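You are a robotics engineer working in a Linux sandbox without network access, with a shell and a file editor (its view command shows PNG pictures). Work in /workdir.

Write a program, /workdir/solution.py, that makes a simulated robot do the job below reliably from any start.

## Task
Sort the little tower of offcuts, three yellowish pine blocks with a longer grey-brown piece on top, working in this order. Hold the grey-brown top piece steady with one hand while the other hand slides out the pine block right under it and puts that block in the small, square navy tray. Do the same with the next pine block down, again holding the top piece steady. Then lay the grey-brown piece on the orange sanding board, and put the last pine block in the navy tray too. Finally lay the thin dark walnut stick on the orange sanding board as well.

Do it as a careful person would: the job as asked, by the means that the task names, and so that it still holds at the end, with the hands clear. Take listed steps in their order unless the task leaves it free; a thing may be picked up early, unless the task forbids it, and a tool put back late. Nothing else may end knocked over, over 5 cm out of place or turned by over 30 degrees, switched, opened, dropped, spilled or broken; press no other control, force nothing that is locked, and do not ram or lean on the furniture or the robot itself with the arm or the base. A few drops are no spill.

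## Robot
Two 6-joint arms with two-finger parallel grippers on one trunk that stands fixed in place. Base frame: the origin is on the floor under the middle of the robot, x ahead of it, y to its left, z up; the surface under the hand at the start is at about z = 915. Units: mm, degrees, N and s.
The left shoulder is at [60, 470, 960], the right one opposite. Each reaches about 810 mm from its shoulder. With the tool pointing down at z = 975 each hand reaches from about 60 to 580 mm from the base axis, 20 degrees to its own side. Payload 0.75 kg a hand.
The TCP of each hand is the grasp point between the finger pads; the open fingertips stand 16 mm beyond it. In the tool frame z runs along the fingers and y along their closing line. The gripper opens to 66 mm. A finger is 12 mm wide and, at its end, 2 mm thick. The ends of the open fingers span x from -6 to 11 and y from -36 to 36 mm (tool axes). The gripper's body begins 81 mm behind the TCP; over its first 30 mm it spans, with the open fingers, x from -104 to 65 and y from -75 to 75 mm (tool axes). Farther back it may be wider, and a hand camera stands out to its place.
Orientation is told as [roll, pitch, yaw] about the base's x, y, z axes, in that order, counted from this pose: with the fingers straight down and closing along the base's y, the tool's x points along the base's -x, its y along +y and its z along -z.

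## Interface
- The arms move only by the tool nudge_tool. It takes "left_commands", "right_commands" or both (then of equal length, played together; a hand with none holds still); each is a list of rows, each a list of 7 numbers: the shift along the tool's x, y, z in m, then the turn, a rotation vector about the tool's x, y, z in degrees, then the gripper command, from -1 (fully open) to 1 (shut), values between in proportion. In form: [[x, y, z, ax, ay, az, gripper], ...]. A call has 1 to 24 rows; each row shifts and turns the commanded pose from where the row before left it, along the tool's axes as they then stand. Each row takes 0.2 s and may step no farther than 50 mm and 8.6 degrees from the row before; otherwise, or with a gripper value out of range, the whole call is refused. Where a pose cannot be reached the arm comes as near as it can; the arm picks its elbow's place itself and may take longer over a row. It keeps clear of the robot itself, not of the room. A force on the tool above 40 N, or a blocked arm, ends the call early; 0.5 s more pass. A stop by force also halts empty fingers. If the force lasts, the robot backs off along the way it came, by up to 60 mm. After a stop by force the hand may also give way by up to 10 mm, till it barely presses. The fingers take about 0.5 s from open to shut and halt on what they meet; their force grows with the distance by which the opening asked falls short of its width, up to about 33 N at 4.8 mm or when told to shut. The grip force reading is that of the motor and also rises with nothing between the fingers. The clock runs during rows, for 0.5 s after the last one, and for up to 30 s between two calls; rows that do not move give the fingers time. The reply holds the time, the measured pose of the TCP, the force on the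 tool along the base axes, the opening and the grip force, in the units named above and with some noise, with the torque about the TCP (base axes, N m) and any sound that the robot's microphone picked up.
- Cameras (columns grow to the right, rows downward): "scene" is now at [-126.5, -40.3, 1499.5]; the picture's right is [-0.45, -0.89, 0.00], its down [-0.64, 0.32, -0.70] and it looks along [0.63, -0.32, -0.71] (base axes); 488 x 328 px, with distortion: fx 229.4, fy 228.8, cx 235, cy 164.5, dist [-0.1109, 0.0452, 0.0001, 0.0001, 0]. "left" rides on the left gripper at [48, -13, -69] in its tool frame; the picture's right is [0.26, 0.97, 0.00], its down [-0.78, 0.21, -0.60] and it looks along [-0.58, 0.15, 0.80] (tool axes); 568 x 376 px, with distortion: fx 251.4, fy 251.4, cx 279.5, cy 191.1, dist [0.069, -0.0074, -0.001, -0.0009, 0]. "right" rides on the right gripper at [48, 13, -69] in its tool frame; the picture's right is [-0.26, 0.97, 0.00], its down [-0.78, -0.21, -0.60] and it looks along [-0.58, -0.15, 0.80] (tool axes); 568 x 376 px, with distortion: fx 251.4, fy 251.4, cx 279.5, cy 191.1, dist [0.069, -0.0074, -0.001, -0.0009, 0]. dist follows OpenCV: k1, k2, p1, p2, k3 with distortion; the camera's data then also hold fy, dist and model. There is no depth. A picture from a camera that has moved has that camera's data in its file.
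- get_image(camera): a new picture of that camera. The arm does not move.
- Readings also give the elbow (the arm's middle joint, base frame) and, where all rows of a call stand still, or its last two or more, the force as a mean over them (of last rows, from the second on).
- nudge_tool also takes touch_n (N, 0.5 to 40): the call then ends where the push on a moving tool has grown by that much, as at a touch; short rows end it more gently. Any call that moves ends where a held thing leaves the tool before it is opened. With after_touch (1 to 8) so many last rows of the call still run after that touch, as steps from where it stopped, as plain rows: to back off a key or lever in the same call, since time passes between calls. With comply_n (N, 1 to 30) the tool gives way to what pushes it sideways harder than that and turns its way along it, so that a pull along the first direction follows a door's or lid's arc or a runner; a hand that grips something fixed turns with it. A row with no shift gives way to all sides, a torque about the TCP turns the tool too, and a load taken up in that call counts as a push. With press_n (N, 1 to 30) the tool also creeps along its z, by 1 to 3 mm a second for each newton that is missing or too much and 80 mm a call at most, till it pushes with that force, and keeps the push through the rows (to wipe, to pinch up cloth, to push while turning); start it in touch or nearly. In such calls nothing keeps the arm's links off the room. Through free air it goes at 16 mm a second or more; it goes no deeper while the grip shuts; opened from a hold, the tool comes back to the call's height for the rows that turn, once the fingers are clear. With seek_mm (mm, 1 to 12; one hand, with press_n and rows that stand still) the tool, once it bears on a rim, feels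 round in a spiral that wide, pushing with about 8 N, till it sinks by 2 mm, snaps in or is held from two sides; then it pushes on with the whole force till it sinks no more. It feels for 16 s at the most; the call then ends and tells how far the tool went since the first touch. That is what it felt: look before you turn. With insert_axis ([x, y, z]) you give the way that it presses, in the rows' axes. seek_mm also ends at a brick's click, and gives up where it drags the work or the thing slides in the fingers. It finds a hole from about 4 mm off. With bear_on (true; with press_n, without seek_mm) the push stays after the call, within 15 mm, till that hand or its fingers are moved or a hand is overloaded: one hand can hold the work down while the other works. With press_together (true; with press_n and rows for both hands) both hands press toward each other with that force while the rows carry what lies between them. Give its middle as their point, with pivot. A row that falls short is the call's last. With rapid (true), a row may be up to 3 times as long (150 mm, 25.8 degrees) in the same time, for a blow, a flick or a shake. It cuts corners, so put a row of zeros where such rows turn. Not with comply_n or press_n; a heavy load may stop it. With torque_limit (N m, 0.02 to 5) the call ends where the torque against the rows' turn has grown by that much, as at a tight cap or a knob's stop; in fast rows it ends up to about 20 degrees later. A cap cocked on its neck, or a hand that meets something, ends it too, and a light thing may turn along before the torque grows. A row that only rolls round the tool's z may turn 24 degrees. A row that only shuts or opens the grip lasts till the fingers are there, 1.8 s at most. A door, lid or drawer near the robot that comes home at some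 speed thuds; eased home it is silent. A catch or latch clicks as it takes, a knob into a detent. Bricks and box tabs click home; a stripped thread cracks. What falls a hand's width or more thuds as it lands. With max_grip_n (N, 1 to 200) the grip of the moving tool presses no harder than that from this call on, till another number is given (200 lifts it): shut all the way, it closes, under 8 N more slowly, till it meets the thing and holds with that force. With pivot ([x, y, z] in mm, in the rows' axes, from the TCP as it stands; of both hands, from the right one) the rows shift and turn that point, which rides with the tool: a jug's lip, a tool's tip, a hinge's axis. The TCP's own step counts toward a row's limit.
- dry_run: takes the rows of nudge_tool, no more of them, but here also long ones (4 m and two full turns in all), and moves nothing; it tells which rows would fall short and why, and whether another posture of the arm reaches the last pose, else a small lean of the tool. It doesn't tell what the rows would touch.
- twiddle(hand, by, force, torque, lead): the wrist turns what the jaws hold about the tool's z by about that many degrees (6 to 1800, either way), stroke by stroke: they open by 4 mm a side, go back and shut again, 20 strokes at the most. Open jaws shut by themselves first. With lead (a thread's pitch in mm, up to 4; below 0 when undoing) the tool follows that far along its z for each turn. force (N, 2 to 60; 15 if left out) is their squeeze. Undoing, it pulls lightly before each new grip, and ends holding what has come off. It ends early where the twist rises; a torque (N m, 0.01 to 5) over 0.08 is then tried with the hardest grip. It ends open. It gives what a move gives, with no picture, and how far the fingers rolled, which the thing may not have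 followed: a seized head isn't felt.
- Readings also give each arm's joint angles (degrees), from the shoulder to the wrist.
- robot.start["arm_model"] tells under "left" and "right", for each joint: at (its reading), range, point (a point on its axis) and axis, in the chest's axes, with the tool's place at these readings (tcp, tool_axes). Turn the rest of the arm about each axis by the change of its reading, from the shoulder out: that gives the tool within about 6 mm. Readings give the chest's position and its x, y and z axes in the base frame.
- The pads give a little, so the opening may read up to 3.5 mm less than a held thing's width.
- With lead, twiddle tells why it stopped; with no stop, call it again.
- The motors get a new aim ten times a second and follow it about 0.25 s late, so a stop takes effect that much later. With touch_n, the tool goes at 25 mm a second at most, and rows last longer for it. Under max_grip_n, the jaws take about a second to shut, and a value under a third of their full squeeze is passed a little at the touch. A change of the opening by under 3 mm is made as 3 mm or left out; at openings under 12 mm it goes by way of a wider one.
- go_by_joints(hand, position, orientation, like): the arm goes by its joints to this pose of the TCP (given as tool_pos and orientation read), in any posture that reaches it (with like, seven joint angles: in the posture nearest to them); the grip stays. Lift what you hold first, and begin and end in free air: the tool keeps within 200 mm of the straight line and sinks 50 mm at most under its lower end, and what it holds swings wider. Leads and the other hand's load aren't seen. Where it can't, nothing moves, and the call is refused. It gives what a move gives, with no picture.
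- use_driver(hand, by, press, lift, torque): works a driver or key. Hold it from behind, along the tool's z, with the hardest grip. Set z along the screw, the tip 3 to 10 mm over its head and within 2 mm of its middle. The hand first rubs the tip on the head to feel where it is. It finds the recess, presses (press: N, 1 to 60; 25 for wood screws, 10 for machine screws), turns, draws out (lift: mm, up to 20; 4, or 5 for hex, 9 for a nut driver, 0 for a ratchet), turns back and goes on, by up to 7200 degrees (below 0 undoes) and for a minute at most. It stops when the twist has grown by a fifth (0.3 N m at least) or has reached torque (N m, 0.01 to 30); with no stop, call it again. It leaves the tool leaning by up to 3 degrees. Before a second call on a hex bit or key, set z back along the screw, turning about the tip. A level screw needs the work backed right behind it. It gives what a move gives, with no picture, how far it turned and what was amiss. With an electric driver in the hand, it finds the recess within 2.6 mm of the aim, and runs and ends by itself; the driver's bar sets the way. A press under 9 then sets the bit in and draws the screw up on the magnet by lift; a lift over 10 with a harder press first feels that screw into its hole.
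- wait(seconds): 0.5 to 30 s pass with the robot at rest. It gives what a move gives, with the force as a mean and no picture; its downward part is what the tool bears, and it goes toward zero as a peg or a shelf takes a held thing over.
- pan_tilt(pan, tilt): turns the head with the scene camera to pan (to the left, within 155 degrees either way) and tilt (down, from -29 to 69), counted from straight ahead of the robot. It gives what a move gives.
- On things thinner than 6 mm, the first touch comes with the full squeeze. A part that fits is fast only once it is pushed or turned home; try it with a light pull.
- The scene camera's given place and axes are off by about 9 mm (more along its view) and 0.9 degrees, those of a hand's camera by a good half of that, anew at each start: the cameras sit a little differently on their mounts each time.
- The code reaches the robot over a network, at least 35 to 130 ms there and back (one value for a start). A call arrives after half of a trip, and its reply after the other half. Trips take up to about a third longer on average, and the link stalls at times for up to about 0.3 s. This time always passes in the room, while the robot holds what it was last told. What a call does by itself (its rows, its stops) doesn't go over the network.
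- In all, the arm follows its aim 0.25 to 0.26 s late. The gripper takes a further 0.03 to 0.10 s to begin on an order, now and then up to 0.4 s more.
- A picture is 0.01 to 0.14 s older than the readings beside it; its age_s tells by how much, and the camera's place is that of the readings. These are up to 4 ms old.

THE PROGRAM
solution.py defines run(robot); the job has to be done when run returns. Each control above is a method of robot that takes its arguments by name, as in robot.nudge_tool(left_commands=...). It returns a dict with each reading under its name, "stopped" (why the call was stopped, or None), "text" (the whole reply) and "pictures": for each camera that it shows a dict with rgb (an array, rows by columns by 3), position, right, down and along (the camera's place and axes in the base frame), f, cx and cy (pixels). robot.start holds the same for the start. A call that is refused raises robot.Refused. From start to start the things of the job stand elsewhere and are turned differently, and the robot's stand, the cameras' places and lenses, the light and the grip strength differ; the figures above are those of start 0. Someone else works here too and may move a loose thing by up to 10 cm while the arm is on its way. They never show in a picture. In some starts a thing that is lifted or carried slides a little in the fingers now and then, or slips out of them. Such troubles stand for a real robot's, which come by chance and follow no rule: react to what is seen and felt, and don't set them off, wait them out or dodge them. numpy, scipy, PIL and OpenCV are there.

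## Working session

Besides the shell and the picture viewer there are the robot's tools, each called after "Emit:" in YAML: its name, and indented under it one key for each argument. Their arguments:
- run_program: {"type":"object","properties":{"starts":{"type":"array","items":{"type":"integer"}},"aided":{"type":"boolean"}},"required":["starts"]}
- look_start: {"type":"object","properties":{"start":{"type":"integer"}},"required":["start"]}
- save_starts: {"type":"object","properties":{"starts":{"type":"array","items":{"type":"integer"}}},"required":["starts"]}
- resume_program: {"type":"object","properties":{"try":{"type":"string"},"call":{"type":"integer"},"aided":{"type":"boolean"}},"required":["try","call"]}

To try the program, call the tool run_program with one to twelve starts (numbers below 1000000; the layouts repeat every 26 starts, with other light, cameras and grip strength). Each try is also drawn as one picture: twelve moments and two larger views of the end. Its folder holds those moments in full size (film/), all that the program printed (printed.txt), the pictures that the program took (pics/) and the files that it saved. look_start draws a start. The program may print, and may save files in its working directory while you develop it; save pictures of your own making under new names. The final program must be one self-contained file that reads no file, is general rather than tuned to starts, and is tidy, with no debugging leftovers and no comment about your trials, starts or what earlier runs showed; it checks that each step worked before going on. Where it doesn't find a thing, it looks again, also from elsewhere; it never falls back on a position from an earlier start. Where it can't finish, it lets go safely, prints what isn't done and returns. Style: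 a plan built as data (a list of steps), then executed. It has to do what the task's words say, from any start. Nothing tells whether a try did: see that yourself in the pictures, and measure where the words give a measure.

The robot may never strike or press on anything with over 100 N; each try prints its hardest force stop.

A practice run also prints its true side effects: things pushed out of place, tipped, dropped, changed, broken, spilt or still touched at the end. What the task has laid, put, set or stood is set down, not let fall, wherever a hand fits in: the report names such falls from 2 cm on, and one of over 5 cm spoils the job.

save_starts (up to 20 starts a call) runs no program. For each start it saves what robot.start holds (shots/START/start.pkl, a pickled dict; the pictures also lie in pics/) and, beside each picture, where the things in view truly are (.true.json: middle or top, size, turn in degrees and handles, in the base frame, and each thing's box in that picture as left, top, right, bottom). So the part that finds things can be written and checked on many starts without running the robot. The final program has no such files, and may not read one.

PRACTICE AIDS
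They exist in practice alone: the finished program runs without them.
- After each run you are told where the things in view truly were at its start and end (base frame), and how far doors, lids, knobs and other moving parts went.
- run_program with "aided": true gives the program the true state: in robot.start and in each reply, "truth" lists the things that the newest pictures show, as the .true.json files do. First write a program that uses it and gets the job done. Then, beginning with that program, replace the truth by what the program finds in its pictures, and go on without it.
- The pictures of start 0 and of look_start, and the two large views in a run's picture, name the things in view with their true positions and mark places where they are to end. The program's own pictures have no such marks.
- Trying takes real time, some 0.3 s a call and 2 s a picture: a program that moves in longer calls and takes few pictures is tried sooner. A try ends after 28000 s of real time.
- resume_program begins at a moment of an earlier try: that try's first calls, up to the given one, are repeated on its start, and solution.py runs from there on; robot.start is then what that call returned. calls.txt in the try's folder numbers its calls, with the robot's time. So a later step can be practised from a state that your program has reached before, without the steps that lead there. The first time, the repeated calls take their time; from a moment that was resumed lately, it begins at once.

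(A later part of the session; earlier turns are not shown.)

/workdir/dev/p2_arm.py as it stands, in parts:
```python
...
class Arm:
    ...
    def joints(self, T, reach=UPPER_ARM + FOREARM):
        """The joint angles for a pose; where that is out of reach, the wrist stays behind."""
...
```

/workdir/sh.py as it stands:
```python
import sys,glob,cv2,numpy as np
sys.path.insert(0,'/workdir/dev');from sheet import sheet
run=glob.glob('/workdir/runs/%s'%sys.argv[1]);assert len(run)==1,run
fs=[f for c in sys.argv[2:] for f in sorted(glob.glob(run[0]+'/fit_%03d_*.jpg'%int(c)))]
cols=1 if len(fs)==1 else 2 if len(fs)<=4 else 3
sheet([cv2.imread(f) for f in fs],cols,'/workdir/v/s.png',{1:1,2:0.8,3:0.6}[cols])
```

Emit:
run_program:
  starts: [265,268,271,272,274,276,261,262,267,270,273,277]

```text
start 265: the program ran to its end; ended at 567 s after 302 calls; force stops 0; side effects: none; picture: runs/019_start265/film.png
truly, at the start (base frame, mm): grey offcut middle [420.0, 0.0, 966.0], turned -90.0 degrees; pine offcut middle [420.0, 0.0, 951.0], turned -90.0 degrees; small navy tray top [664.0, 67.0, 918.0], turned -153.0 degrees; pine offcut middle [420.0, 0.0, 934.0], turned -90.0 degrees; orange sanding board middle [582.0, -161.0, 924.0], turned 15.0 degrees; pine offcut middle [420.0, 0.0, 921.0], turned -90.0 degrees; short walnut trim middle [425.0, -346.0, 920.0], turned 166.0 degrees; drill chuck middle [472.0, 592.0, 1100.0], turned to 0.0 degrees (shut 0.0, open 360.0); router switch middle [347.0, 732.0, 1023.0], slid to 0.0 (shut 0.0, open 12.0); trim router middle [400.0, 726.0, 1071.0], turned -78.0 degrees; thin side template middle [460.0, 342.0, 919.0], turned -94.0 degrees; cordless drill middle [551.0, 634.0, 1048.0], turned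 28.0 degrees; pack two release button middle [513.0, 614.0, 948.0], slid to -0.0 (shut 0.0, open 4.0); battery pack middle [400.0, 726.0, 940.0], turned -78.0 degrees; battery pack middle [560.0, 639.0, 940.0], turned 28.0 degrees; brad nailer middle [709.0, 539.0, 1072.0], turned 115.0 degrees
truly, at the end (base frame, mm): grey offcut middle [569.0, -157.0, 939.0], turned -105.0 degrees; small navy tray top [664.0, 68.0, 918.0], turned -153.0 degrees; pine offcut middle [660.0, 69.0, 944.0], turned -40.0 degrees; orange sanding board middle [582.0, -161.0, 924.0], turned 15.0 degrees; pine offcut middle [657.0, 70.0, 958.0], turned -34.0 degrees; short walnut trim middle [619.0, -184.0, 938.0], turned -105.0 degrees; drill chuck middle [472.0, 592.0, 1100.0], turned to 0.0 degrees (shut 0.0, open 360.0); thin side template middle [460.0, 342.0, 919.0], turned -94.0 degrees; trim router middle [400.0, 726.0, 1071.0], turned -78.0 degrees; drill trigger middle [533.0, 624.0, 1055.0], slid to -0.0 (shut 0.0, open 8.0); pack two release button middle [513.0, 614.0, 948.0], slid to -0.0 (shut 0.0, open 4.0); cordless drill middle [551.0, 634.0, 1048.0], turned 28.0 degrees; battery pack middle [400.0, 726.0, 940.0], turned -78.0 degrees
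truly, parts that move: drill chuck turns from 0 (shut) to 360 (open) degrees: 0 at the start, 0 to 0 on the way, 0 at the end; router switch slides from 0 (shut) to 12 (open) mm: 0 at the start, 0 to 0 on the way, 0 at the end; pack two release button slides from 0 (shut) to 4 (open) mm: -0 at the start, -0 to -0 on the way, -0 at the end; drill trigger slides from 0 (shut) to 8 (open) mm: -0 at the start, -0 to -0 on the way, -0 at the end; nailer safety nose slides from 0 (shut) to 6 (open) mm: -0 at the start, -0 to -0 on the way, -0 at the end; pack three release button slides from 0 (shut) to 4 (open) mm: -0 at the start, -0 to -0 on the way, -0 at the end; nailer trigger slides from 0 (shut) to 7 (open) mm: -0 at the start, -0 to -0 on the way, -0 at the end
The job is done.

start 268: the program ran to its end; ended at 566 s after 293 calls; force stops 0; side effects: none; picture: runs/019_start268/film.png
truly, at the start (base frame, mm): grey offcut middle [420.0, 0.0, 966.0], turned -90.0 degrees; pine offcut middle [420.0, 0.0, 951.0], turned -90.0 degrees; small navy tray top [582.0, 37.0, 918.0], turned -1.0 degrees; pine offcut middle [420.0, 0.0, 934.0], turned -90.0 degrees; orange sanding board middle [694.0, -203.0, 924.0], turned 81.0 degrees; pine offcut middle [420.0, 0.0, 921.0], turned -90.0 degrees; short walnut trim middle [333.0, -225.0, 920.0], turned -81.0 degrees; drill chuck middle [472.0, 592.0, 1100.0], turned to 0.0 degrees (shut 0.0, open 360.0); router switch middle [347.0, 732.0, 1023.0], slid to 0.0 (shut 0.0, open 12.0); trim router middle [400.0, 726.0, 1071.0], turned -78.0 degrees; thin side template middle [460.0, 342.0, 919.0], turned -94.0 degrees; cordless drill middle [551.0, 634.0, 1048.0], turned 28.0 degrees;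 pack two release button middle [513.0, 614.0, 948.0], slid to -0.0 (shut 0.0, open 4.0); battery pack middle [400.0, 726.0, 940.0], turned -78.0 degrees; battery pack middle [560.0, 639.0, 940.0], turned 28.0 degrees; brad nailer middle [709.0, 540.0, 1072.0], turned 115.0 degrees
truly, at the end (base frame, mm): grey offcut middle [671.0, -194.0, 939.0], turned -156.0 degrees; pine offcut middle [586.0, 38.0, 928.0], turned -4.0 degrees; small navy tray top [582.0, 37.0, 918.0], turned -1.0 degrees; pine offcut middle [587.0, 33.0, 944.0], turned -27.0 degrees; orange sanding board middle [694.0, -203.0, 924.0], turned 81.0 degrees; pine offcut middle [587.0, 34.0, 958.0], turned -39.0 degrees; short walnut trim middle [704.0, -245.0, 938.0], turned -173.0 degrees; drill chuck middle [472.0, 592.0, 1100.0], turned to 0.0 degrees (shut 0.0, open 360.0); thin side template middle [460.0, 342.0, 919.0], turned -94.0 degrees; trim router middle [400.0, 726.0, 1071.0], turned -78.0 degrees; drill trigger middle [533.0, 624.0, 1055.0], slid to -0.0 (shut 0.0, open 8.0); pack two release button middle [513.0, 614.0, 948.0], slid to -0.0 (shut 0.0, open 4.0); cordless drill middle [551.0, 634.0, 1048.0], turned 28.0 degrees; battery pack middle [400.0, 726.0, 940.0], turned -78.0 degrees
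truly, parts that move: drill chuck turns from 0 (shut) to 360 (open) degrees: 0 at the start, 0 to 0 on the way, 0 at the end; router switch slides from 0 (shut) to 12 (open) mm: 0 at the start, 0 to 0 on the way, 0 at the end; pack two release button slides from 0 (shut) to 4 (open) mm: -0 at the start, -0 to -0 on the way, -0 at the end; drill trigger slides from 0 (shut) to 8 (open) mm: -0 at the start, -0 to -0 on the way, -0 at the end; nailer trigger slides from 0 (shut) to 7 (open) mm: -0 at the start, -0 to -0 on the way, -0 at the end
The job is done.

start 271: the program ran to its end; ended at 491 s after 297 calls; force stops 0; side effects: none; picture: runs/019_start271/film.png
truly, at the start (base frame, mm): grey offcut middle [370.0, -50.0, 966.0], turned -90.0 degrees; pine offcut middle [370.0, -50.0, 951.0], turned -90.0 degrees; small navy tray top [532.0, 20.0, 918.0], turned -102.0 degrees; pine offcut middle [370.0, -50.0, 934.0], turned -90.0 degrees; orange sanding board middle [601.0, -202.0, 924.0], turned -72.0 degrees; pine offcut middle [370.0, -50.0, 921.0], turned -90.0 degrees; short walnut trim middle [374.0, -148.0, 920.0], turned -173.0 degrees; drill chuck middle [422.0, 542.0, 1100.0], turned to 0.0 degrees (shut 0.0, open 360.0); trim router middle [350.0, 676.0, 1071.0], turned -78.0 degrees; router switch middle [297.0, 682.0, 1023.0], slid to 0.0 (shut 0.0, open 12.0); cordless drill middle [501.0, 584.0, 1048.0], turned 28.0 degrees; pack two release button middle [463.0, 564.0, 948.0], slid to -0.0 (shut 0.0, open 4.0); battery pack middle [350.0, 676.0, 940.0], turned -78.0 degrees; thin side template middle [410.0, 292.0, 919.0], turned -94.0 degrees; battery pack middle [510.0, 589.0, 940.0], turned 28.0 degrees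; brad nailer middle [659.0, 490.0, 1072.0], turned 115.0 degrees
truly, at the end (base frame, mm): grey offcut middle [589.0, -176.0, 939.0], turned -154.0 degrees; pine offcut middle [533.0, 19.0, 928.0], turned -14.0 degrees; small navy tray top [532.0, 20.0, 918.0], turned -102.0 degrees; pine offcut middle [533.0, 19.0, 944.0], turned -44.0 degrees; orange sanding board middle [601.0, -202.0, 924.0], turned -72.0 degrees; pine offcut middle [533.0, 19.0, 958.0], turned -43.0 degrees; short walnut trim middle [615.0, -227.0, 938.0], turned -154.0 degrees; drill chuck middle [422.0, 542.0, 1100.0], turned to 0.0 degrees (shut 0.0, open 360.0); thin side template middle [410.0, 292.0, 919.0], turned -94.0 degrees; trim router middle [350.0, 676.0, 1071.0], turned -78.0 degrees; drill trigger middle [483.0, 574.0, 1055.0], slid to -0.0 (shut 0.0, open 8.0); cordless drill middle [501.0, 584.0, 1048.0], turned 28.0 degrees; pack two release button middle [463.0, 564.0, 948.0], slid to -0.0 (shut 0.0, open 4.0); battery pack middle [350.0, 676.0, 940.0], turned -78.0 degrees; battery pack middle [510.0, 589.0, 940.0], turned 28.0 degrees
truly, parts that move: drill chuck turns from 0 (shut) to 360 (open) degrees: 0 at the start, 0 to 0 on the way, 0 at the end; router switch slides from 0 (shut) to 12 (open) mm: 0 at the start, 0 to 0 on the way, 0 at the end; pack two release button slides from 0 (shut) to 4 (open) mm: -0 at the start, -0 to -0 on the way, -0 at the end; nailer safety nose slides from 0 (shut) to 6 (open) mm: -0 at the start, -0 to -0 on the way, -0 at the end; pack three release button slides from 0 (shut) to 4 (open) mm: -0 at the start, -0 to -0 on the way, -0 at the end; drill trigger slides from 0 (shut) to 8 (open) mm: -0 at the start, -0 to -0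 on the way, -0 at the end; nailer trigger slides from 0 (shut) to 7 (open) mm: -0 at the start, -0 to -0 on the way, -0 at the end
The job is done.

start 272: the program ran to its end; ended at 520 s after 319 calls; force stops 0; side effects: none; picture: runs/019_start272/film.png
truly, at the start (base frame, mm): grey offcut middle [370.0, 0.0, 966.0], turned -90.0 degrees; pine offcut middle [370.0, 0.0, 951.0], turned -90.0 degrees; small navy tray top [536.0, -12.0, 918.0], turned 74.0 degrees; pine offcut middle [370.0, 0.0, 934.0], turned -90.0 degrees; orange sanding board middle [586.0, -224.0, 924.0], turned -8.0 degrees; pine offcut middle [370.0, 0.0, 921.0], turned -90.0 degrees; short walnut trim middle [399.0, -329.0, 920.0], turned -168.0 degrees; drill chuck middle [422.0, 592.0, 1100.0], turned to 0.0 degrees (shut 0.0, open 360.0); cordless drill middle [501.0, 634.0, 1048.0], turned 28.0 degrees; trim router middle [350.0, 726.0, 1071.0], turned -78.0 degrees; thin side template middle [410.0, 342.0, 919.0], turned -94.0 degrees; router switch middle [297.0, 732.0, 1023.0], slid to 0.0 (shut 0.0, open 12.0); pack two release button middle [463.0, 614.0, 948.0], slid to -0.0 (shut 0.0, open 4.0); battery pack middle [350.0, 726.0, 940.0], turned -78.0 degrees; battery pack middle [510.0, 639.0, 940.0], turned 28.0 degrees; brad nailer middle [659.0, 540.0, 1072.0], turned 115.0 degrees
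truly, at the end (base frame, mm): grey offcut middle [559.0, -215.0, 939.0], turned -110.0 degrees; pine offcut middle [538.0, -13.0, 928.0], turned -16.0 degrees; pine offcut middle [535.0, -13.0, 944.0], turned -39.0 degrees; orange sanding board middle [586.0, -224.0, 924.0], turned -8.0 degrees; pine offcut middle [536.0, -14.0, 958.0], turned -45.0 degrees; short walnut trim middle [612.0, -261.0, 938.0], turned -125.0 degrees; thin side template middle [410.0, 342.0, 919.0], turned -94.0 degrees; trim router middle [350.0, 726.0, 1071.0], turned -78.0 degrees; cordless drill middle [501.0, 634.0, 1048.0], turned 28.0 degrees; pack two release button middle [463.0, 614.0, 948.0], slid to -0.0 (shut 0.0, open 4.0); battery pack middle [350.0, 726.0, 940.0], turned -78.0 degrees; battery pack middle [510.0, 639.0, 940.0], turned 28.0 degrees
truly, parts that move: drill chuck turns from 0 (shut) to 360 (open) degrees: 0 at the start, 0 to 0 on the way, 0 at the end; router switch slides from 0 (shut) to 12 (open) mm: 0 at the start, 0 to 0 on the way, 0 at the end; pack two release button slides from 0 (shut) to 4 (open) mm: -0 at the start, -0 to -0 on the way, -0 at the end; drill trigger slides from 0 (shut) to 8 (open) mm: -0 at the start, -0 to -0 on the way, -0 at the end; pack three release button slides from 0 (shut) to 4 (open) mm: -0 at the start, -0 to -0 on the way, -0 at the end; nailer safety nose slides from 0 (shut) to 6 (open) mm: -0 at the start, -0 to -0 on the way, -0 at the end; nailer trigger slides from 0 (shut) to 7 (open) mm: -0 at the start, -0 to -0 on the way, -0 at the end
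The job is done.

start 274: the program ran to its end; ended at 559 s after 343 calls; force stops 0; side effects: none; picture: runs/019_start274/film.png
truly, at the start (base frame, mm): grey offcut middle [370.0, -50.0, 966.0], turned -90.0 degrees; pine offcut middle [370.0, -50.0, 951.0], turned -90.0 degrees; small navy tray top [546.0, 22.0, 918.0], turned 99.0 degrees; pine offcut middle [370.0, -50.0, 934.0], turned -90.0 degrees; orange sanding board middle [514.0, -188.0, 924.0], turned 5.0 degrees; pine offcut middle [370.0, -50.0, 921.0], turned -90.0 degrees; short walnut trim middle [317.0, -309.0, 920.0], turned -165.0 degrees; drill chuck middle [422.0, 542.0, 1100.0], turned to 0.0 degrees (shut 0.0, open 360.0); drill trigger middle [483.0, 574.0, 1055.0], slid to -0.0 (shut 0.0, open 8.0); trim router middle [350.0, 676.0, 1071.0], turned -78.0 degrees; router switch middle [297.0, 682.0, 1023.0], slid to 0.0 (shut 0.0, open 12.0); cordless drill middle [501.0, 584.0, 1048.0], turned 28.0 degrees; pack two release button middle [463.0, 564.0, 948.0], slid to -0.0 (shut 0.0, open 4.0); battery pack middle [350.0, 676.0, 940.0], turned -78.0 degrees; thin side template middle [410.0, 292.0, 919.0], turned -94.0 degrees; battery pack middle [510.0, 589.0, 940.0], turned 28.0 degrees
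truly, at the end (base frame, mm): grey offcut middle [486.0, -192.0, 939.0], turned -89.0 degrees; pine offcut middle [544.0, 20.0, 928.0], turned -78.0 degrees; pine offcut middle [550.0, 22.0, 944.0], turned -43.0 degrees; orange sanding board middle [514.0, -188.0, 924.0], turned 5.0 degrees; pine offcut middle [551.0, 21.0, 958.0], turned -43.0 degrees; short walnut trim middle [555.0, -198.0, 938.0], turned -103.0 degrees; drill chuck middle [422.0, 542.0, 1100.0], turned to 0.0 degrees (shut 0.0, open 360.0); drill trigger middle [483.0, 574.0, 1055.0], slid to -0.0 (shut 0.0, open 8.0); thin side template middle [410.0, 292.0, 919.0], turned -94.0 degrees; cordless drill middle [501.0, 584.0, 1048.0], turned 28.0 degrees; pack two release button middle [463.0, 564.0, 948.0], slid to -0.0 (shut 0.0, open 4.0); battery pack middle [350.0, 676.0, 940.0], turned -78.0 degrees; battery pack middle [510.0, 589.0, 940.0], turned 28.0 degrees; brad nailer middle [659.0, 490.0, 1072.0], turned 115.0 degrees; nailer trigger middle [660.0, 488.0, 1081.0], slid to -0.0 (shut 0.0, open 7.0)
truly, parts that move: drill chuck turns from 0 (shut) to 360 (open) degrees: 0 at the start, 0 to 0 on the way, 0 at the end; drill trigger slides from 0 (shut) to 8 (open) mm: -0 at the start, -0 to -0 on the way, -0 at the end; router switch slides from 0 (shut) to 12 (open) mm: 0 at the start, 0 to 0 on the way, 0 at the end; pack two release button slides from 0 (shut) to 4 (open) mm: -0 at the start, -0 to -0 on the way, -0 at the end; nailer safety nose slides from 0 (shut) to 6 (open) mm: -0 at the start, -0 to -0 on the way, -0 at the end; pack three release button slides from 0 (shut) to 4 (open) mm: -0 at the start, -0 to -0 on the way, -0 at the end; nailer trigger slides from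 0 (shut) to 7 (open) mm: -0 at the start, -0 to -0 on the way, -0 at the end
Setback: the grey-brown piece has moved.
The job is done.

start 276: the program ran to its end; ended at 541 s after 316 calls; force stops 0; side effects: none; picture: runs/019_start276/film.png
truly, at the start (base frame, mm): grey offcut middle [420.0, 0.0, 966.0], turned -90.0 degrees; pine offcut middle [420.0, 0.0, 951.0], turned -90.0 degrees; small navy tray top [553.0, 62.0, 918.0], turned -94.0 degrees; pine offcut middle [420.0, 0.0, 934.0], turned -90.0 degrees; orange sanding board middle [682.0, -188.0, 924.0], turned 162.0 degrees; pine offcut middle [420.0, 0.0, 921.0], turned -90.0 degrees; short walnut trim middle [499.0, -241.0, 920.0], turned 172.0 degrees; small navy tray middle [553.0, 62.0, 942.0], turned -94.0 degrees; thin side template middle [460.0, 342.0, 919.0], turned -94.0 degrees
truly, at the end (base frame, mm): grey offcut middle [682.0, -187.0, 939.0], turned -156.0 degrees; pine offcut middle [561.0, 59.0, 928.0], turned -45.0 degrees; pine offcut middle [560.0, 59.0, 944.0], turned -33.0 degrees; orange sanding board middle [682.0, -188.0, 924.0], turned 162.0 degrees; pine offcut middle [559.0, 61.0, 958.0], turned -40.0 degrees; short walnut trim middle [677.0, -246.0, 938.0], turned -170.0 degrees; thin side template middle [460.0, 342.0, 919.0], turned -94.0 degrees; trim router middle [400.0, 726.0, 1071.0], turned -78.0 degrees; pack two release button middle [513.0, 614.0, 948.0], slid to -0.0 (shut 0.0, open 4.0); cordless drill middle [551.0, 634.0, 1048.0], turned 28.0 degrees; battery pack middle [400.0, 726.0, 940.0], turned -78.0 degrees
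truly, parts that move: drill chuck turns from 0 (shut) to 360 (open) degrees: 0 at the start, 0 to 0 on the way, 0 at the end; drill trigger slides from 0 (shut) to 8 (open) mm: -0 at the start, -0 to -0 on the way, -0 at the end; pack two release button slides from 0 (shut) to 4 (open) mm: -0 at the start, -0 to -0 on the way, -0 at the end; nailer trigger slides from 0 (shut) to 7 (open) mm: -0 at the start, -0 to -0 on the way, -0 at the end; pack three release button slides from 0 (shut) to 4 (open) mm: -0 at the start, -0 to -0 on the way, -0 at the end
The job is done.

start 261: the program ran to its end; ended at 486 s after 305 calls; force stops 0; side effects: none; picture: runs/019_start261/film.png
truly, at the start (base frame, mm): grey offcut middle [370.0, 50.0, 966.0], turned -90.0 degrees; pine offcut middle [370.0, 50.0, 951.0], turned -90.0 degrees; small navy tray top [518.0, 129.0, 918.0], turned -167.0 degrees; pine offcut middle [370.0, 50.0, 934.0], turned -90.0 degrees; orange sanding board middle [557.0, -156.0, 924.0], turned -14.0 degrees; pine offcut middle [370.0, 50.0, 921.0], turned -90.0 degrees; short walnut trim middle [394.0, -275.0, 920.0], turned 43.0 degrees; drill chuck middle [422.0, 642.0, 1100.0], turned to 0.0 degrees (shut 0.0, open 360.0); thin side template middle [410.0, 392.0, 919.0], turned -94.0 degrees; cordless drill middle [501.0, 684.0, 1048.0], turned 28.0 degrees; trim router middle [350.0, 776.0, 1071.0], turned -78.0 degrees; battery pack middle [510.0, 689.0, 940.0], turned 28.0 degrees; battery pack middle [350.0, 776.0, 940.0], turned -78.0 degrees; brad nailer middle [659.0, 589.0, 1072.0], turned 115.0 degrees; nailer trigger middle [660.0, 588.0, 1081.0], slid to -0.0 (shut 0.0, open 7.0); nailer safety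 nose middle [700.0, 502.0, 1136.0], slid to -0.0 (shut 0.0, open 6.0)
truly, at the end (base frame, mm): grey offcut middle [532.0, -142.0, 939.0], turned -118.0 degrees; pine offcut middle [528.0, 129.0, 928.0], turned -25.0 degrees; small navy tray top [527.0, 130.0, 918.0], turned -167.0 degrees; pine offcut middle [528.0, 130.0, 944.0], turned -42.0 degrees; orange sanding board middle [557.0, -156.0, 924.0], turned -14.0 degrees; pine offcut middle [528.0, 130.0, 958.0], turned -36.0 degrees; short walnut trim middle [578.0, -196.0, 938.0], turned 47.0 degrees; thin side template middle [410.0, 392.0, 919.0], turned -94.0 degrees; drill chuck middle [422.0, 642.0, 1100.0], turned to 0.0 degrees (shut 0.0, open 360.0); trim router middle [350.0, 776.0, 1071.0], turned -78.0 degrees; cordless drill middle [501.0, 684.0, 1048.0], turned 28.0 degrees
truly, parts that move: drill chuck turns from 0 (shut) to 360 (open) degrees: 0 at the start, 0 to 0 on the way, 0 at the end; nailer trigger slides from 0 (shut) to 7 (open) mm: -0 at the start, -0 to -0 on the way, -0 at the end; nailer safety nose slides from 0 (shut) to 6 (open) mm: -0 at the start, -0 to -0 on the way, -0 at the end; pack three release button slides from 0 (shut) to 4 (open) mm: -0 at the start, -0 to -0 on the way, -0 at the end; drill trigger slides from 0 (shut) to 8 (open) mm: -0 at the start, -0 to -0 on the way, -0 at the end; pack two release button slides from 0 (shut) to 4 (open) mm: -0 at the start, -0 to -0 on the way, -0 at the end
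The job is done.

start 262: the program ran to its end; ended at 745 s after 402 calls; force stops 0; side effects: none; picture: runs/019_start262/film.png
truly, at the start (base frame, mm): grey offcut middle [420.0, 0.0, 966.0], turned -90.0 degrees; pine offcut middle [420.0, 0.0, 951.0], turned -90.0 degrees; small navy tray top [579.0, 60.0, 918.0], turned 1.0 degrees; pine offcut middle [420.0, 0.0, 934.0], turned -90.0 degrees; orange sanding board middle [670.0, -190.0, 924.0], turned -20.0 degrees; pine offcut middle [420.0, 0.0, 921.0], turned -90.0 degrees; short walnut trim middle [453.0, -205.0, 920.0], turned -78.0 degrees; drill chuck middle [472.0, 592.0, 1100.0], turned to 0.0 degrees (shut 0.0, open 360.0); router switch middle [347.0, 732.0, 1023.0], slid to 0.0 (shut 0.0, open 12.0); trim router middle [400.0, 726.0, 1071.0], turned -78.0 degrees; thin side template middle [460.0, 342.0, 919.0], turned -94.0 degrees; cordless drill middle [551.0, 634.0, 1048.0], turned 28.0 degrees; pack two release button middle [513.0, 614.0, 948.0], slid to -0.0 (shut 0.0, open 4.0); battery pack middle [400.0, 726.0, 940.0], turned -78.0 degrees; battery pack middle [560.0, 639.0, 940.0], turned 28.0 degrees; brad nailer middle [709.0, 540.0, 1072.0], turned 115.0 degrees
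truly, at the end (base frame, mm): grey offcut middle [663.0, -179.0, 939.0], turned -141.0 degrees; pine offcut middle [589.0, 44.0, 928.0], turned -39.0 degrees; small navy tray top [591.0, 44.0, 918.0], turned 2.0 degrees; pine offcut middle [592.0, 49.0, 952.0], turned -39.0 degrees; orange sanding board middle [670.0, -190.0, 924.0], turned -20.0 degrees; pine offcut middle [590.0, 50.0, 973.0], turned -39.0 degrees; short walnut trim middle [687.0, -231.0, 938.0], turned 39.0 degrees; thin side template middle [460.0, 342.0, 919.0], turned -94.0 degrees; pack two release button middle [513.0, 614.0, 948.0], slid to -0.0 (shut 0.0, open 4.0); cordless drill middle [551.0, 634.0, 1048.0], turned 28.0 degrees
truly, parts that move: drill chuck turns from 0 (shut) to 360 (open) degrees: 0 at the start, 0 to 0 on the way, 0 at the end; router switch slides from 0 (shut) to 12 (open) mm: 0 at the start, 0 to 0 on the way, 0 at the end; pack two release button slides from 0 (shut) to 4 (open) mm: -0 at the start, -0 to -0 on the way, -0 at the end; nailer safety nose slides from 0 (shut) to 6 (open) mm: -0 at the start, -0 to -0 on the way, -0 at the end; drill trigger slides from 0 (shut) to 8 (open) mm: -0 at the start, -0 to -0 on the way, -0 at the end; pack three release button slides from 0 (shut) to 4 (open) mm: -0 at the start, -0 to -0 on the way, -0 at the end; nailer trigger slides from 0 (shut) to 7 (open) mm: -0 at the start, -0 to -0 on the way, -0 at the end
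Setback: the middle pine block is not seen on the navy tray.
Setback: the left camera does not show the middle pine block where it should be.
Setback: the left camera does not show the middle pine block where it should be.
The job is done.

start 267: the program ran to its end; ended at 566 s after 340 calls; force stops 0; side effects: none; picture: runs/019_start267/film.png
truly, at the start (base frame, mm): grey offcut middle [420.0, 100.0, 966.0], turned -90.0 degrees; pine offcut middle [420.0, 100.0, 951.0], turned -90.0 degrees; small navy tray top [593.0, 174.0, 918.0], turned -165.0 degrees; pine offcut middle [420.0, 100.0, 934.0], turned -90.0 degrees; orange sanding board middle [623.0, -55.0, 924.0], turned 90.0 degrees; pine offcut middle [420.0, 100.0, 921.0], turned -90.0 degrees; short walnut trim middle [357.0, -180.0, 920.0], turned 130.0 degrees; small navy tray middle [593.0, 174.0, 942.0], turned -165.0 degrees; thin side template middle [460.0, 442.0, 919.0], turned -94.0 degrees
truly, at the end (base frame, mm): grey offcut middle [620.0, -44.0, 939.0], turned -159.0 degrees; pine offcut middle [593.0, 173.0, 928.0], turned -30.0 degrees; small navy tray top [593.0, 174.0, 918.0], turned -165.0 degrees; pine offcut middle [592.0, 172.0, 944.0], turned -29.0 degrees; orange sanding board middle [623.0, -55.0, 924.0], turned 90.0 degrees; pine offcut middle [590.0, 173.0, 958.0], turned -29.0 degrees; short walnut trim middle [652.0, -89.0, 938.0], turned -158.0 degrees; thin side template middle [460.0, 442.0, 919.0], turned -94.0 degrees
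truly, parts that move: drill chuck turns from 0 (shut) to 360 (open) degrees: 0 at the start, 0 to 0 on the way, 0 at the end; nailer safety nose slides from 0 (shut) to 6 (open) mm: -0 at the start, -0 to -0 on the way, -0 at the end; pack three release button slides from 0 (shut) to 4 (open) mm: -0 at the start, -0 to -0 on the way, -0 at the end; pack two release button slides from 0 (shut) to 4 (open) mm: -0 at the start, -0 to -0 on the way, -0 at the end; nailer trigger slides from 0 (shut) to 7 (open) mm: -0 at the start, -0 to -0 on the way, -0 at the end; drill trigger slides from 0 (shut) to 8 (open) mm: -0 at the start, -0 to -0 on the way, -0 at the end
The job is done.

start 270: the program ran to its end; ended at 489 s after 310 calls; force stops 0; side effects: none; picture: runs/019_start270/film.png
truly, at the start (base frame, mm): grey offcut middle [370.0, -50.0, 966.0], turned -90.0 degrees; pine offcut middle [370.0, -50.0, 951.0], turned -90.0 degrees; small navy tray top [519.0, 25.0, 918.0], turned 102.0 degrees; pine offcut middle [370.0, -50.0, 934.0], turned -90.0 degrees; orange sanding board middle [509.0, -239.0, 924.0], turned -127.0 degrees; pine offcut middle [370.0, -50.0, 921.0], turned -90.0 degrees; short walnut trim middle [293.0, -373.0, 920.0], turned 152.0 degrees; drill chuck middle [422.0, 542.0, 1100.0], turned to 0.0 degrees (shut 0.0, open 360.0); router bit middle [349.0, 682.0, 1152.0], turned to 0.0 degrees (shut 0.0, open 360.0); trim router middle [350.0, 676.0, 1071.0], turned -78.0 degrees; router switch middle [297.0, 682.0, 1023.0], slid to 0.0 (shut 0.0, open 12.0); cordless drill middle [501.0, 584.0, 1048.0], turned 28.0 degrees; pack two release button middle [463.0, 564.0, 948.0], slid to -0.0 (shut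 0.0, open 4.0); battery pack middle [350.0, 676.0, 940.0], turned -78.0 degrees; thin side template middle [410.0, 292.0, 919.0], turned -94.0 degrees; battery pack middle [510.0, 589.0, 940.0], turned 28.0 degrees
truly, at the end (base frame, mm): grey offcut middle [524.0, -214.0, 939.0], turned 148.0 degrees; pine offcut middle [528.0, 22.0, 928.0], turned -79.0 degrees; small navy tray top [526.0, 26.0, 918.0], turned 102.0 degrees; pine offcut middle [531.0, 26.0, 944.0], turned -42.0 degrees; orange sanding board middle [508.0, -240.0, 924.0], turned -127.0 degrees; pine offcut middle [533.0, 28.0, 958.0], turned -54.0 degrees; short walnut trim middle [500.0, -265.0, 938.0], turned 162.0 degrees; drill chuck middle [422.0, 542.0, 1100.0], turned to 0.0 degrees (shut 0.0, open 360.0); thin side template middle [410.0, 292.0, 919.0], turned -94.0 degrees; trim router middle [350.0, 676.0, 1071.0], turned -78.0 degrees; drill trigger middle [483.0, 574.0, 1055.0], slid to -0.0 (shut 0.0, open 8.0); cordless drill middle [501.0, 584.0, 1048.0], turned 28.0 degrees; pack two release button middle [463.0, 564.0, 948.0], slid to -0.0 (shut 0.0, open 4.0); battery pack middle [350.0, 676.0, 940.0], turned -78.0 degrees; battery pack middle [510.0, 589.0, 940.0], turned 28.0 degrees
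truly, parts that move: drill chuck turns from 0 (shut) to 360 (open) degrees: 0 at the start, 0 to 0 on the way, 0 at the end; router bit turns from 0 (shut) to 360 (open) degrees: 0 at the start, 0 to 0 on the way, 0 at the end; router switch slides from 0 (shut) to 12 (open) mm: 0 at the start, 0 to 0 on the way, 0 at the end; pack two release button slides from 0 (shut) to 4 (open) mm: -0 at the start, -0 to -0 on the way, -0 at the end; drill trigger slides from 0 (shut) to 8 (open) mm: -0 at the start, -0 to -0 on the way, -0 at the end; nailer safety nose slides from 0 (shut) to 6 (open) mm: -0 at the start, -0 to -0 on the way, -0 at the end; pack three release button slides from 0 (shut) to 4 (open) mm: -0 at the start, -0 to -0 on the way, -0 at the end; nailer trigger slides from 0 (shut) to 7 (open) mm: -0 at the start, -0 to -0 on the way, -0 at the end
The job is done.

start 273: the program ran to its end; ended at 486 s after 313 calls; force stops 0; side effects: none; picture: runs/019_start273/film.png
truly, at the start (base frame, mm): grey offcut middle [370.0, 0.0, 966.0], turned -90.0 degrees; pine offcut middle [370.0, 0.0, 951.0], turned -90.0 degrees; small navy tray top [542.0, 53.0, 918.0], turned 167.0 degrees; pine offcut middle [370.0, 0.0, 934.0], turned -90.0 degrees; orange sanding board middle [617.0, -154.0, 924.0], turned 106.0 degrees; pine offcut middle [370.0, 0.0, 921.0], turned -90.0 degrees; short walnut trim middle [353.0, -126.0, 920.0], turned 82.0 degrees; small navy tray middle [542.0, 53.0, 942.0], turned 167.0 degrees; thin side template middle [410.0, 342.0, 919.0], turned -94.0 degrees
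truly, at the end (base frame, mm): grey offcut middle [605.0, -129.0, 939.0], turned -151.0 degrees; pine offcut middle [546.0, 50.0, 928.0], turned -12.0 degrees; small navy tray top [542.0, 53.0, 918.0], turned 167.0 degrees; pine offcut middle [545.0, 49.0, 944.0], turned -23.0 degrees; orange sanding board middle [617.0, -154.0, 924.0], turned 106.0 degrees; pine offcut middle [546.0, 48.0, 958.0], turned -35.0 degrees; short walnut trim middle [635.0, -192.0, 938.0], turned 29.0 degrees; thin side template middle [410.0, 342.0, 919.0], turned -94.0 degrees; trim router middle [350.0, 726.0, 1071.0], turned -78.0 degrees; cordless drill middle [501.0, 634.0, 1048.0], turned 28.0 degrees; pack two release button middle [463.0, 614.0, 948.0], slid to -0.0 (shut 0.0, open 4.0); battery pack middle [350.0, 726.0, 940.0], turned -78.0 degrees; battery pack middle [510.0, 639.0, 940.0], turned 28.0 degrees
truly, parts that move: drill chuck turns from 0 (shut) to 360 (open) degrees: 0 at the start, 0 to 0 on the way, 0 at the end; router bit turns from 0 (shut) to 360 (open) degrees: 0 at the start, 0 to 0 on the way, 0 at the end; router switch slides from 0 (shut) to 12 (open) mm: 0 at the start, 0 to 0 on the way, 0 at the end; pack two release button slides from 0 (shut) to 4 (open) mm: -0 at the start, -0 to -0 on the way, -0 at the end; nailer safety nose slides from 0 (shut) to 6 (open) mm: -0 at the start, -0 to -0 on the way, -0 at the end; drill trigger slides from 0 (shut) to 8 (open) mm: -0 at the start, -0 to -0 on the way, -0 at the end; pack three release button slides from 0 (shut) to 4 (open) mm: -0 at the start, -0 to -0 on the way, -0 at the end; nailer trigger slides from 0 (shut) to 7 (open) mm: -0 at the start, -0 to -0 on the way, -0 at the end
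The job is done.

start 277: the program ran to its end; ended at 510 s after 312 calls; force stops 0; side effects: none; picture: runs/019_start277/film.png
truly, at the start (base frame, mm): grey offcut middle [420.0, 100.0, 966.0], turned -90.0 degrees; pine offcut middle [420.0, 100.0, 951.0], turned -90.0 degrees; pine offcut middle [420.0, 100.0, 934.0], turned -90.0 degrees; orange sanding board middle [655.0, -100.0, 924.0], turned 74.0 degrees; pine offcut middle [420.0, 100.0, 921.0], turned -90.0 degrees; short walnut trim middle [426.0, -15.0, 920.0], turned 20.0 degrees; small navy tray middle [599.0, 170.0, 942.0], turned 90.0 degrees; thin side template middle [460.0, 442.0, 919.0], turned -94.0 degrees
truly, at the end (base frame, mm): grey offcut middle [635.0, -96.0, 939.0], turned -149.0 degrees; pine offcut middle [601.0, 168.0, 928.0], turned -47.0 degrees; pine offcut middle [600.0, 168.0, 944.0], turned -29.0 degrees; orange sanding board middle [655.0, -100.0, 924.0], turned 74.0 degrees; pine offcut middle [598.0, 168.0, 958.0], turned -29.0 degrees; short walnut trim middle [685.0, -135.0, 938.0], turned 17.0 degrees; thin side template middle [460.0, 442.0, 919.0], turned -94.0 degrees
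truly, parts that move: drill chuck turns from 0 (shut) to 360 (open) degrees: 0 at the start, 0 to 0 on the way, 0 at the end; nailer safety nose slides from 0 (shut) to 6 (open) mm: -0 at the start, -0 to -0 on the way, -0 at the end; pack two release button slides from 0 (shut) to 4 (open) mm: -0 at the start, -0 to -0 on the way, -0 at the end; pack three release button slides from 0 (shut) to 4 (open) mm: -0 at the start, -0 to -0 on the way, -0 at the end; nailer trigger slides from 0 (shut) to 7 (open) mm: -0 at the start, -0 to -0 on the way, -0 at the end; drill trigger slides from 0 (shut) to 8 (open) mm: -0 at the start, -0 to -0 on the way, -0 at the end
The job is done.
```

```bash
cd /workdir; grep -n -B22 -A26 "TROUBLE in lay" runs/019_start262/log.txt | cut -c1-200 | grep -v "survey"; echo; grep -B9 -A8 TROUBLE runs/019_start274/log.txt | cut -c1-200
```

```text
77-[160 280s] == set_down left
78-[165 288s]   touch_down   above goal [-0.8 -0.   1. ] beyond 5.0
79-[168 293s] == put middle pine block navy tray
80-[168 293s] == pick left middle pine block navy tray
81-[169 296s]   choose_grip left middle pine block navy tray open 66 [424.1  96.3 940. ] h-89.5 d60.0 r0.0
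82-[174 306s]  look l middle pine block  n1 q0.89 s1.01 mid0.89/107 corr 1.9 0.2 | err 
83-[174 306s]   choose_grip left middle pine block navy tray open 66 [424.8  95.4 940. ] h-90.0 d60.0 r0.0
84-[178 316s]  look l middle pine block  n1 q0.93 s1.06 mid0.93/113 corr 1.1 0.0 | err 
85-[182 320s]  look l middle pine block  n1 q0.87 s0.92 mid0.87/149 corr 0.7 0.2 | err 
86-[182 320s]   close_in left middle pine block    off [ 0.5 -1.  -0.7] [-0.2 -0.2  0.2]
87-[183 322s]   clasp left middle pine block w 28.8 hand [425.2  95.1 939.5] h-89.8 d59.8 r0.2
88-[185 326s] == lay left navy tray
89-[185 326s]   spot worth 5.7 [576.8  58.  960.5] h-38.2 d59.8 r0.0 drop 0
90-[189 332s]    held middle pine block ['0.90'] moved [ 0.4 -0.3  0.8] [ 0.1 -0.3 -0.3] w 28.8
91-[189 332s]  look l navy tray  n4 q0.91 s1.09 nav0.91/88 corr 0.8 0.5 | err 
92-[189 332s]   spot worth 4.9 [576.4  55.8 959.6] h-38.2 d60.1 r-0.1 drop 0
93-[192 339s]    held middle pine block ['0.87'] moved [-0.3 -0.1  0.3] [-0.1  0.1 -0. ] w 28.8
94-[192 339s]  look l navy tray  n6 q0.99 s1.35 nav0.99/108 corr 1.7 0.3 | err 
95-[199 359s]   touch_down   above goal [-70.   74.5 -17.6] beyond 5.0
96-[205 368s]  look l navy tray  n7 q0.84 s1.08 nav0.99/33 mid0.71/39 corr 2.8 0.3 | err 
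97-[208 374s]  look l navy tray  n1 q0.76 s0.92 nav1.00/9 mid0.71/45 corr 0.4 0.1 | err 
98-[211 378s]  look l navy tray  n1 q0.84 s1.11 nav0.95/32 mid0.74/36 corr 0.6 0.1 | err 
99:[211 378s] TROUBLE in lay left navy tray : the middle pine block is not seen on the navy tray
100-[211 378s] == take_stock
101-[212 380s] == find middle pine block
102-[216 387s]   spot left middle pine block True [516.4 132.2 925.9] 53 ['0.90/0.41', '0.90/0.40', '0.90/0.40', '0.88/0.41']
104-[216 387s]   find middle pine block [516.4 132.2 925.9] tilt 6 host None fallen True size [85. 30. 15.]
105-[216 387s] == put middle pine block navy tray
106-[216 387s] == pick left middle pine block navy tray
107-[217 393s]   choose_grip left middle pine block navy tray open 43 [518.9 135.6 939. ] h-126.9 d50.5 r0.1
108-[221 406s]  look l middle pine block  n1 q0.91 s1.10 mid0.91/134 corr 1.4 0.3 | err 
109-[221 406s]   choose_grip left middle pine block navy tray open 43 [516.2 135.8 938.1] h-127.1 d49.9 r-0.6
110-[225 416s]  look l middle pine block  n1 q0.82 s0.86 mid0.82/193 corr 0.6 0.1 | err 
111-[231 423s]  look l middle pine block FAILED n6 q0.49 s0.46 mid0.49/171 corr 0.2 0.0 | err 
112-[231 423s] TROUBLE in close_in left middle pine block    : the left camera does not show the middle pine block where it should be
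113-[231 423s] == take_stock
114-[234 432s] == find middle pine block
115-[239 442s]   spot left middle pine block True [422.7  18.6 940.5] 92 ['0.93/0.38', '0.94/0.37', '0.94/0.37', '0.84/0.35']
117-[239 442s]   find middle pine block [422.7  18.6 940.5] tilt 0 host None fallen True size [85. 30. 15.]
118-[239 442s] == put middle pine block navy tray
119-[239 442s] == pick left middle pine block navy tray
120-[240 448s]   choose_grip left middle pine block navy tray open 66 [422.6  22.6 957.6] h-88.4 d50.0 r-0.2
121-[243 460s]  look l middle pine block FAILED n4 q0.16 s0.17 mid0.16/8 corr 0.0 0.0 | err 
122-[243 460s] TROUBLE in pick left middle pine block navy tray : the left camera does not show the middle pine block where it should be
123-[243 460s] == take_stock
124-[244 463s] == find middle pine block
125-[248 468s]   spot left middle pine block True [518.2 131.7 929.1] 47 ['0.97/0.81', '0.97/0.81', '0.94/0.79', '0.89/0.75']

[10 10s]   survey   
[13 23s]  look l bottom pine block  n1 q0.91 s1.08 bot0.99/33 mid0.99/5 top0.98/7 gre0.87/127 corr 2.1 0.1 | err 
[16 27s]  look l navy tray  n7 q0.85 s0.94 nav0.85/129 corr 5.1 0.4 | err 
[16 27s] == steady top pine block
[18 36s] == pick right grey-brown piece sanding board
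[19 38s]   choose_grip right grey-brown piece sanding board open 66 [368.3 -88.3 978.6] h89.8 d50.0 r0.0
[22 43s]  look r grey-brown piece  n1 q0.78 s0.95 bot0.00/0 mid0.00/0 top0.00/0 gre0.78/85 corr 18.9 3.3 | err 
[22 43s]   choose_grip right grey-brown piece sanding board open 66 [368.7 -88.5 978.6] h90.1 d50.0 r0.0
[26 49s]  look r grey-brown piece  n3 q0.62 s0.75 bot0.34/26 mid0.57/5 top0.58/4 gre0.67/141 corr 2.9 0.5 | err 
[26 49s] TROUBLE in close_in right grey-brown piece    : the grey-brown piece has moved
[26 49s] == take_stock
[29 56s] == steady top pine block
[29 56s] == pick right grey-brown piece sanding board
[30 58s]   choose_grip right grey-brown piece sanding board open 66 [369.7 -75.4 978.6] h90.2 d50.0 r0.0
[33 60s]  look r grey-brown piece  n1 q0.77 s0.91 bot0.48/22 mid0.28/3 top0.60/13 gre0.86/121 corr 2.8 0.7 | err 
[33 60s]   choose_grip right grey-brown piece sanding board open 66 [370.8 -75.7 978.6] h90.4 d50.0 r0.0
[37 66s]  look r grey-brown piece  n3 q0.64 s0.79 bot0.50/20 mid0.87/4 top0.74/4 gre0.65/166 corr 2.2 0.1 | err 
[40 70s]  look r grey-brown piece  n3 q0.53 s0.63 bot0.42/35 mid0.78/5 top0.78/8 gre0.54/200 corr 0.8 0.1 | err 
```

```bash
cd /workdir; awk '$1>=189 && $1<=203' runs/019_start262/moves.txt | cut -c1-170; python - <<'E'
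import pickle,numpy as np
np.set_printoptions(precision=2,suppress=True,linewidth=200)
for r in pickle.load(open('runs/019_start262/joints.pkl','rb')):
    if 190<=r['call']<=201 and r['side']=='left': print(r['call'],r['q'],'aim-q',r['aim']-r['q'],r['both']['left'])
E
python sh.py 019_start262 189 192 205
```

```text
190 337.6 left nudge_tool 18 [ 571.6   61.8 1026.9] h-37.5 d54.4 r-0.2 aim-read [-0.3 -3.8 12.5] w 28.8 F [-24.3, 21.1, -10.4]
191 338.7 left nudge_tool 2 [ 571.6   61.7 1024.2] h-37.6 d54.5 r-0.1 aim-read [-1.2 -0.2 25.5] w 28.8 F [19.3, -14.9, 8.0]
193 345.9 left nudge_tool 24 [ 533.7  104.  1002.8] h10.0 d54.8 r-0.2 aim-read [-32.9  38.1  -5.8] w 28.8 F [-17.8, 21.2, -7.9]
194 351.1 left nudge_tool 23 [500.8 142.6 985.5] h51.9 d54.9 r0.2 aim-read [ 1.1 -0.6  8.9] w 28.8 F [-21.7, 22.9, -7.6]
195 352.1 left nudge_tool 2 [500.7 142.8 985.5] h52.2 d54.9 r0.1 aim-read [-0.8 -0.4 17. ] w 28.8 F [-3.4, 3.8, -3.0]
196 354.4 left nudge_tool 8 [509.1 132.9 943.2] h52.2 d55.0 r-0.2 aim-read [ 0.7 -4.9  5.9] w 28.8 F [-12.5, 13.9, 3.0]
197 355.4 left nudge_tool 2 [509.2 132.9 942.9] h52.3 d54.9 r-0.3 aim-read [ 0.1 -1.4 17. ] w 28.8 F [17.7, -21.2, 6.6]
198 358.2 left nudge_tool 11 [512.3 130.1 941.7] h52.0 d54.3 r-1.0 aim-read [ 0.3 -4.3 -5.4] w 28.8 F [-7.4, 5.6, 11.1]
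199 359.3 left nudge_tool 2 [512.4 129.9 941.8] h51.9 d54.3 r-1.0 aim-read [ 0.1 -1.2 16.9] w 28.8 F [5.5, -6.3, 3.7]
200 360.9 left nudge_tool 3 [512.1 129.6 941.3] h51.8 d54.4 r-1.1 aim-read [ 0.4 -0.9 17.4] w 38.9 F [-0.5, 0.8, 0.0]
201 363.8 left nudge_tool 11 [496.4 145.7 999. ] h52.5 d48.9 r-0.2 aim-read [-2.1 -0.3 29.4] w 38.9 F [12.1, -14.2, -1.9]
202 365.2 left nudge_tool 3 [ 495.7  146.3 1001.2] h52.3 d48.8 r-0.2 aim-read [-1.4 -0.9 27.3] w 65.9 F [22.4, -26.8, 5.0]
203 367.4 left nudge_tool 8 [ 461.1  127.8 1022.2] h52.9 d43.8 r-0.1 aim-read [-0.9 -2.6  9.5] w 65.9 F [-17.4, 27.4, -7.8]
190 [-39.31  41.11  40.66   2.99  64.41  -2.63] aim-q [-0.26 -0.13 -1.64 -0.06  0.37  0.11] [39.3, 41.5, 0.0, 40.1, -3.0, 64.7, 2.6]
191 [-39.33  41.11  41.14   3.06  64.03  -2.62] aim-q [-0.01 -1.48 -1.4  -0.26  0.63  0.02] [39.3, 41.4, 0.0, 40.7, -3.1, 64.2, 2.6]
193 [-47.19  36.96  52.35  31.85  73.9  -62.4 ] aim-q [ -1.37   9.73 -16.31   4.63  28.94 -33.49] [47.2, 37.2, 0.0, 52.1, -31.9, 74.0, 62.4]
194 [-48.61  46.85  37.54  36.38 102.28 -95.88] aim-q [ 0.04 -0.16 -1.5   0.11  0.56 -0.02] [48.6, 46.9, 0.0, 37.6, -36.3, 102.2, 95.9]
195 [-48.59  46.87  37.5   36.37 102.37 -96.1 ] aim-q [-0.09 -1.38 -0.83  0.05  0.37  0.26] [48.6, 46.9, 0.0, 37.6, -36.3, 102.2, 96.1]
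196 [-48.6   50.97  37.76  35.83  98.55 -98.88] aim-q [-0.35  0.28 -1.66  0.24  0.24  0.34] [48.6, 51.1, 0.0, 37.6, -35.8, 98.6, 98.8]
197 [-48.62  50.96  37.86  35.92  98.47 -99.02] aim-q [-0.1  -1.25 -1.01  0.09  0.51  0.3 ] [48.6, 51.0, 0.0, 37.8, -35.9, 98.5, 99.0]
198 [-48.8   51.75  36.81  36.65  98.1  -99.07] aim-q [-0.23  0.9  -0.77 -0.19 -0.34  0.06] [48.8, 51.8, 0.0, 36.7, -36.6, 98.0, 99.0]
199 [-48.81  51.76  36.78  36.66  98.07 -98.98] aim-q [-0.11 -1.27 -0.88  0.18  0.46  0.08] [48.8, 51.9, 0.0, 36.6, -36.6, 98.1, 98.9]
200 [-48.83  51.59  37.15  36.56  97.8  -99.14] aim-q [-0.09 -1.11 -1.25  0.28  0.72  0.23] [48.8, 51.8, 0.0, 36.9, -36.5, 97.9, 99.0]
201 [-50.39  46.12  38.74  42.27 103.65 -97.07] aim-q [-0.28 -2.44 -1.3   0.44  0.48  0.69] [50.4, 46.2, 0.0, 38.7, -42.2, 103.6, 97.0]
```

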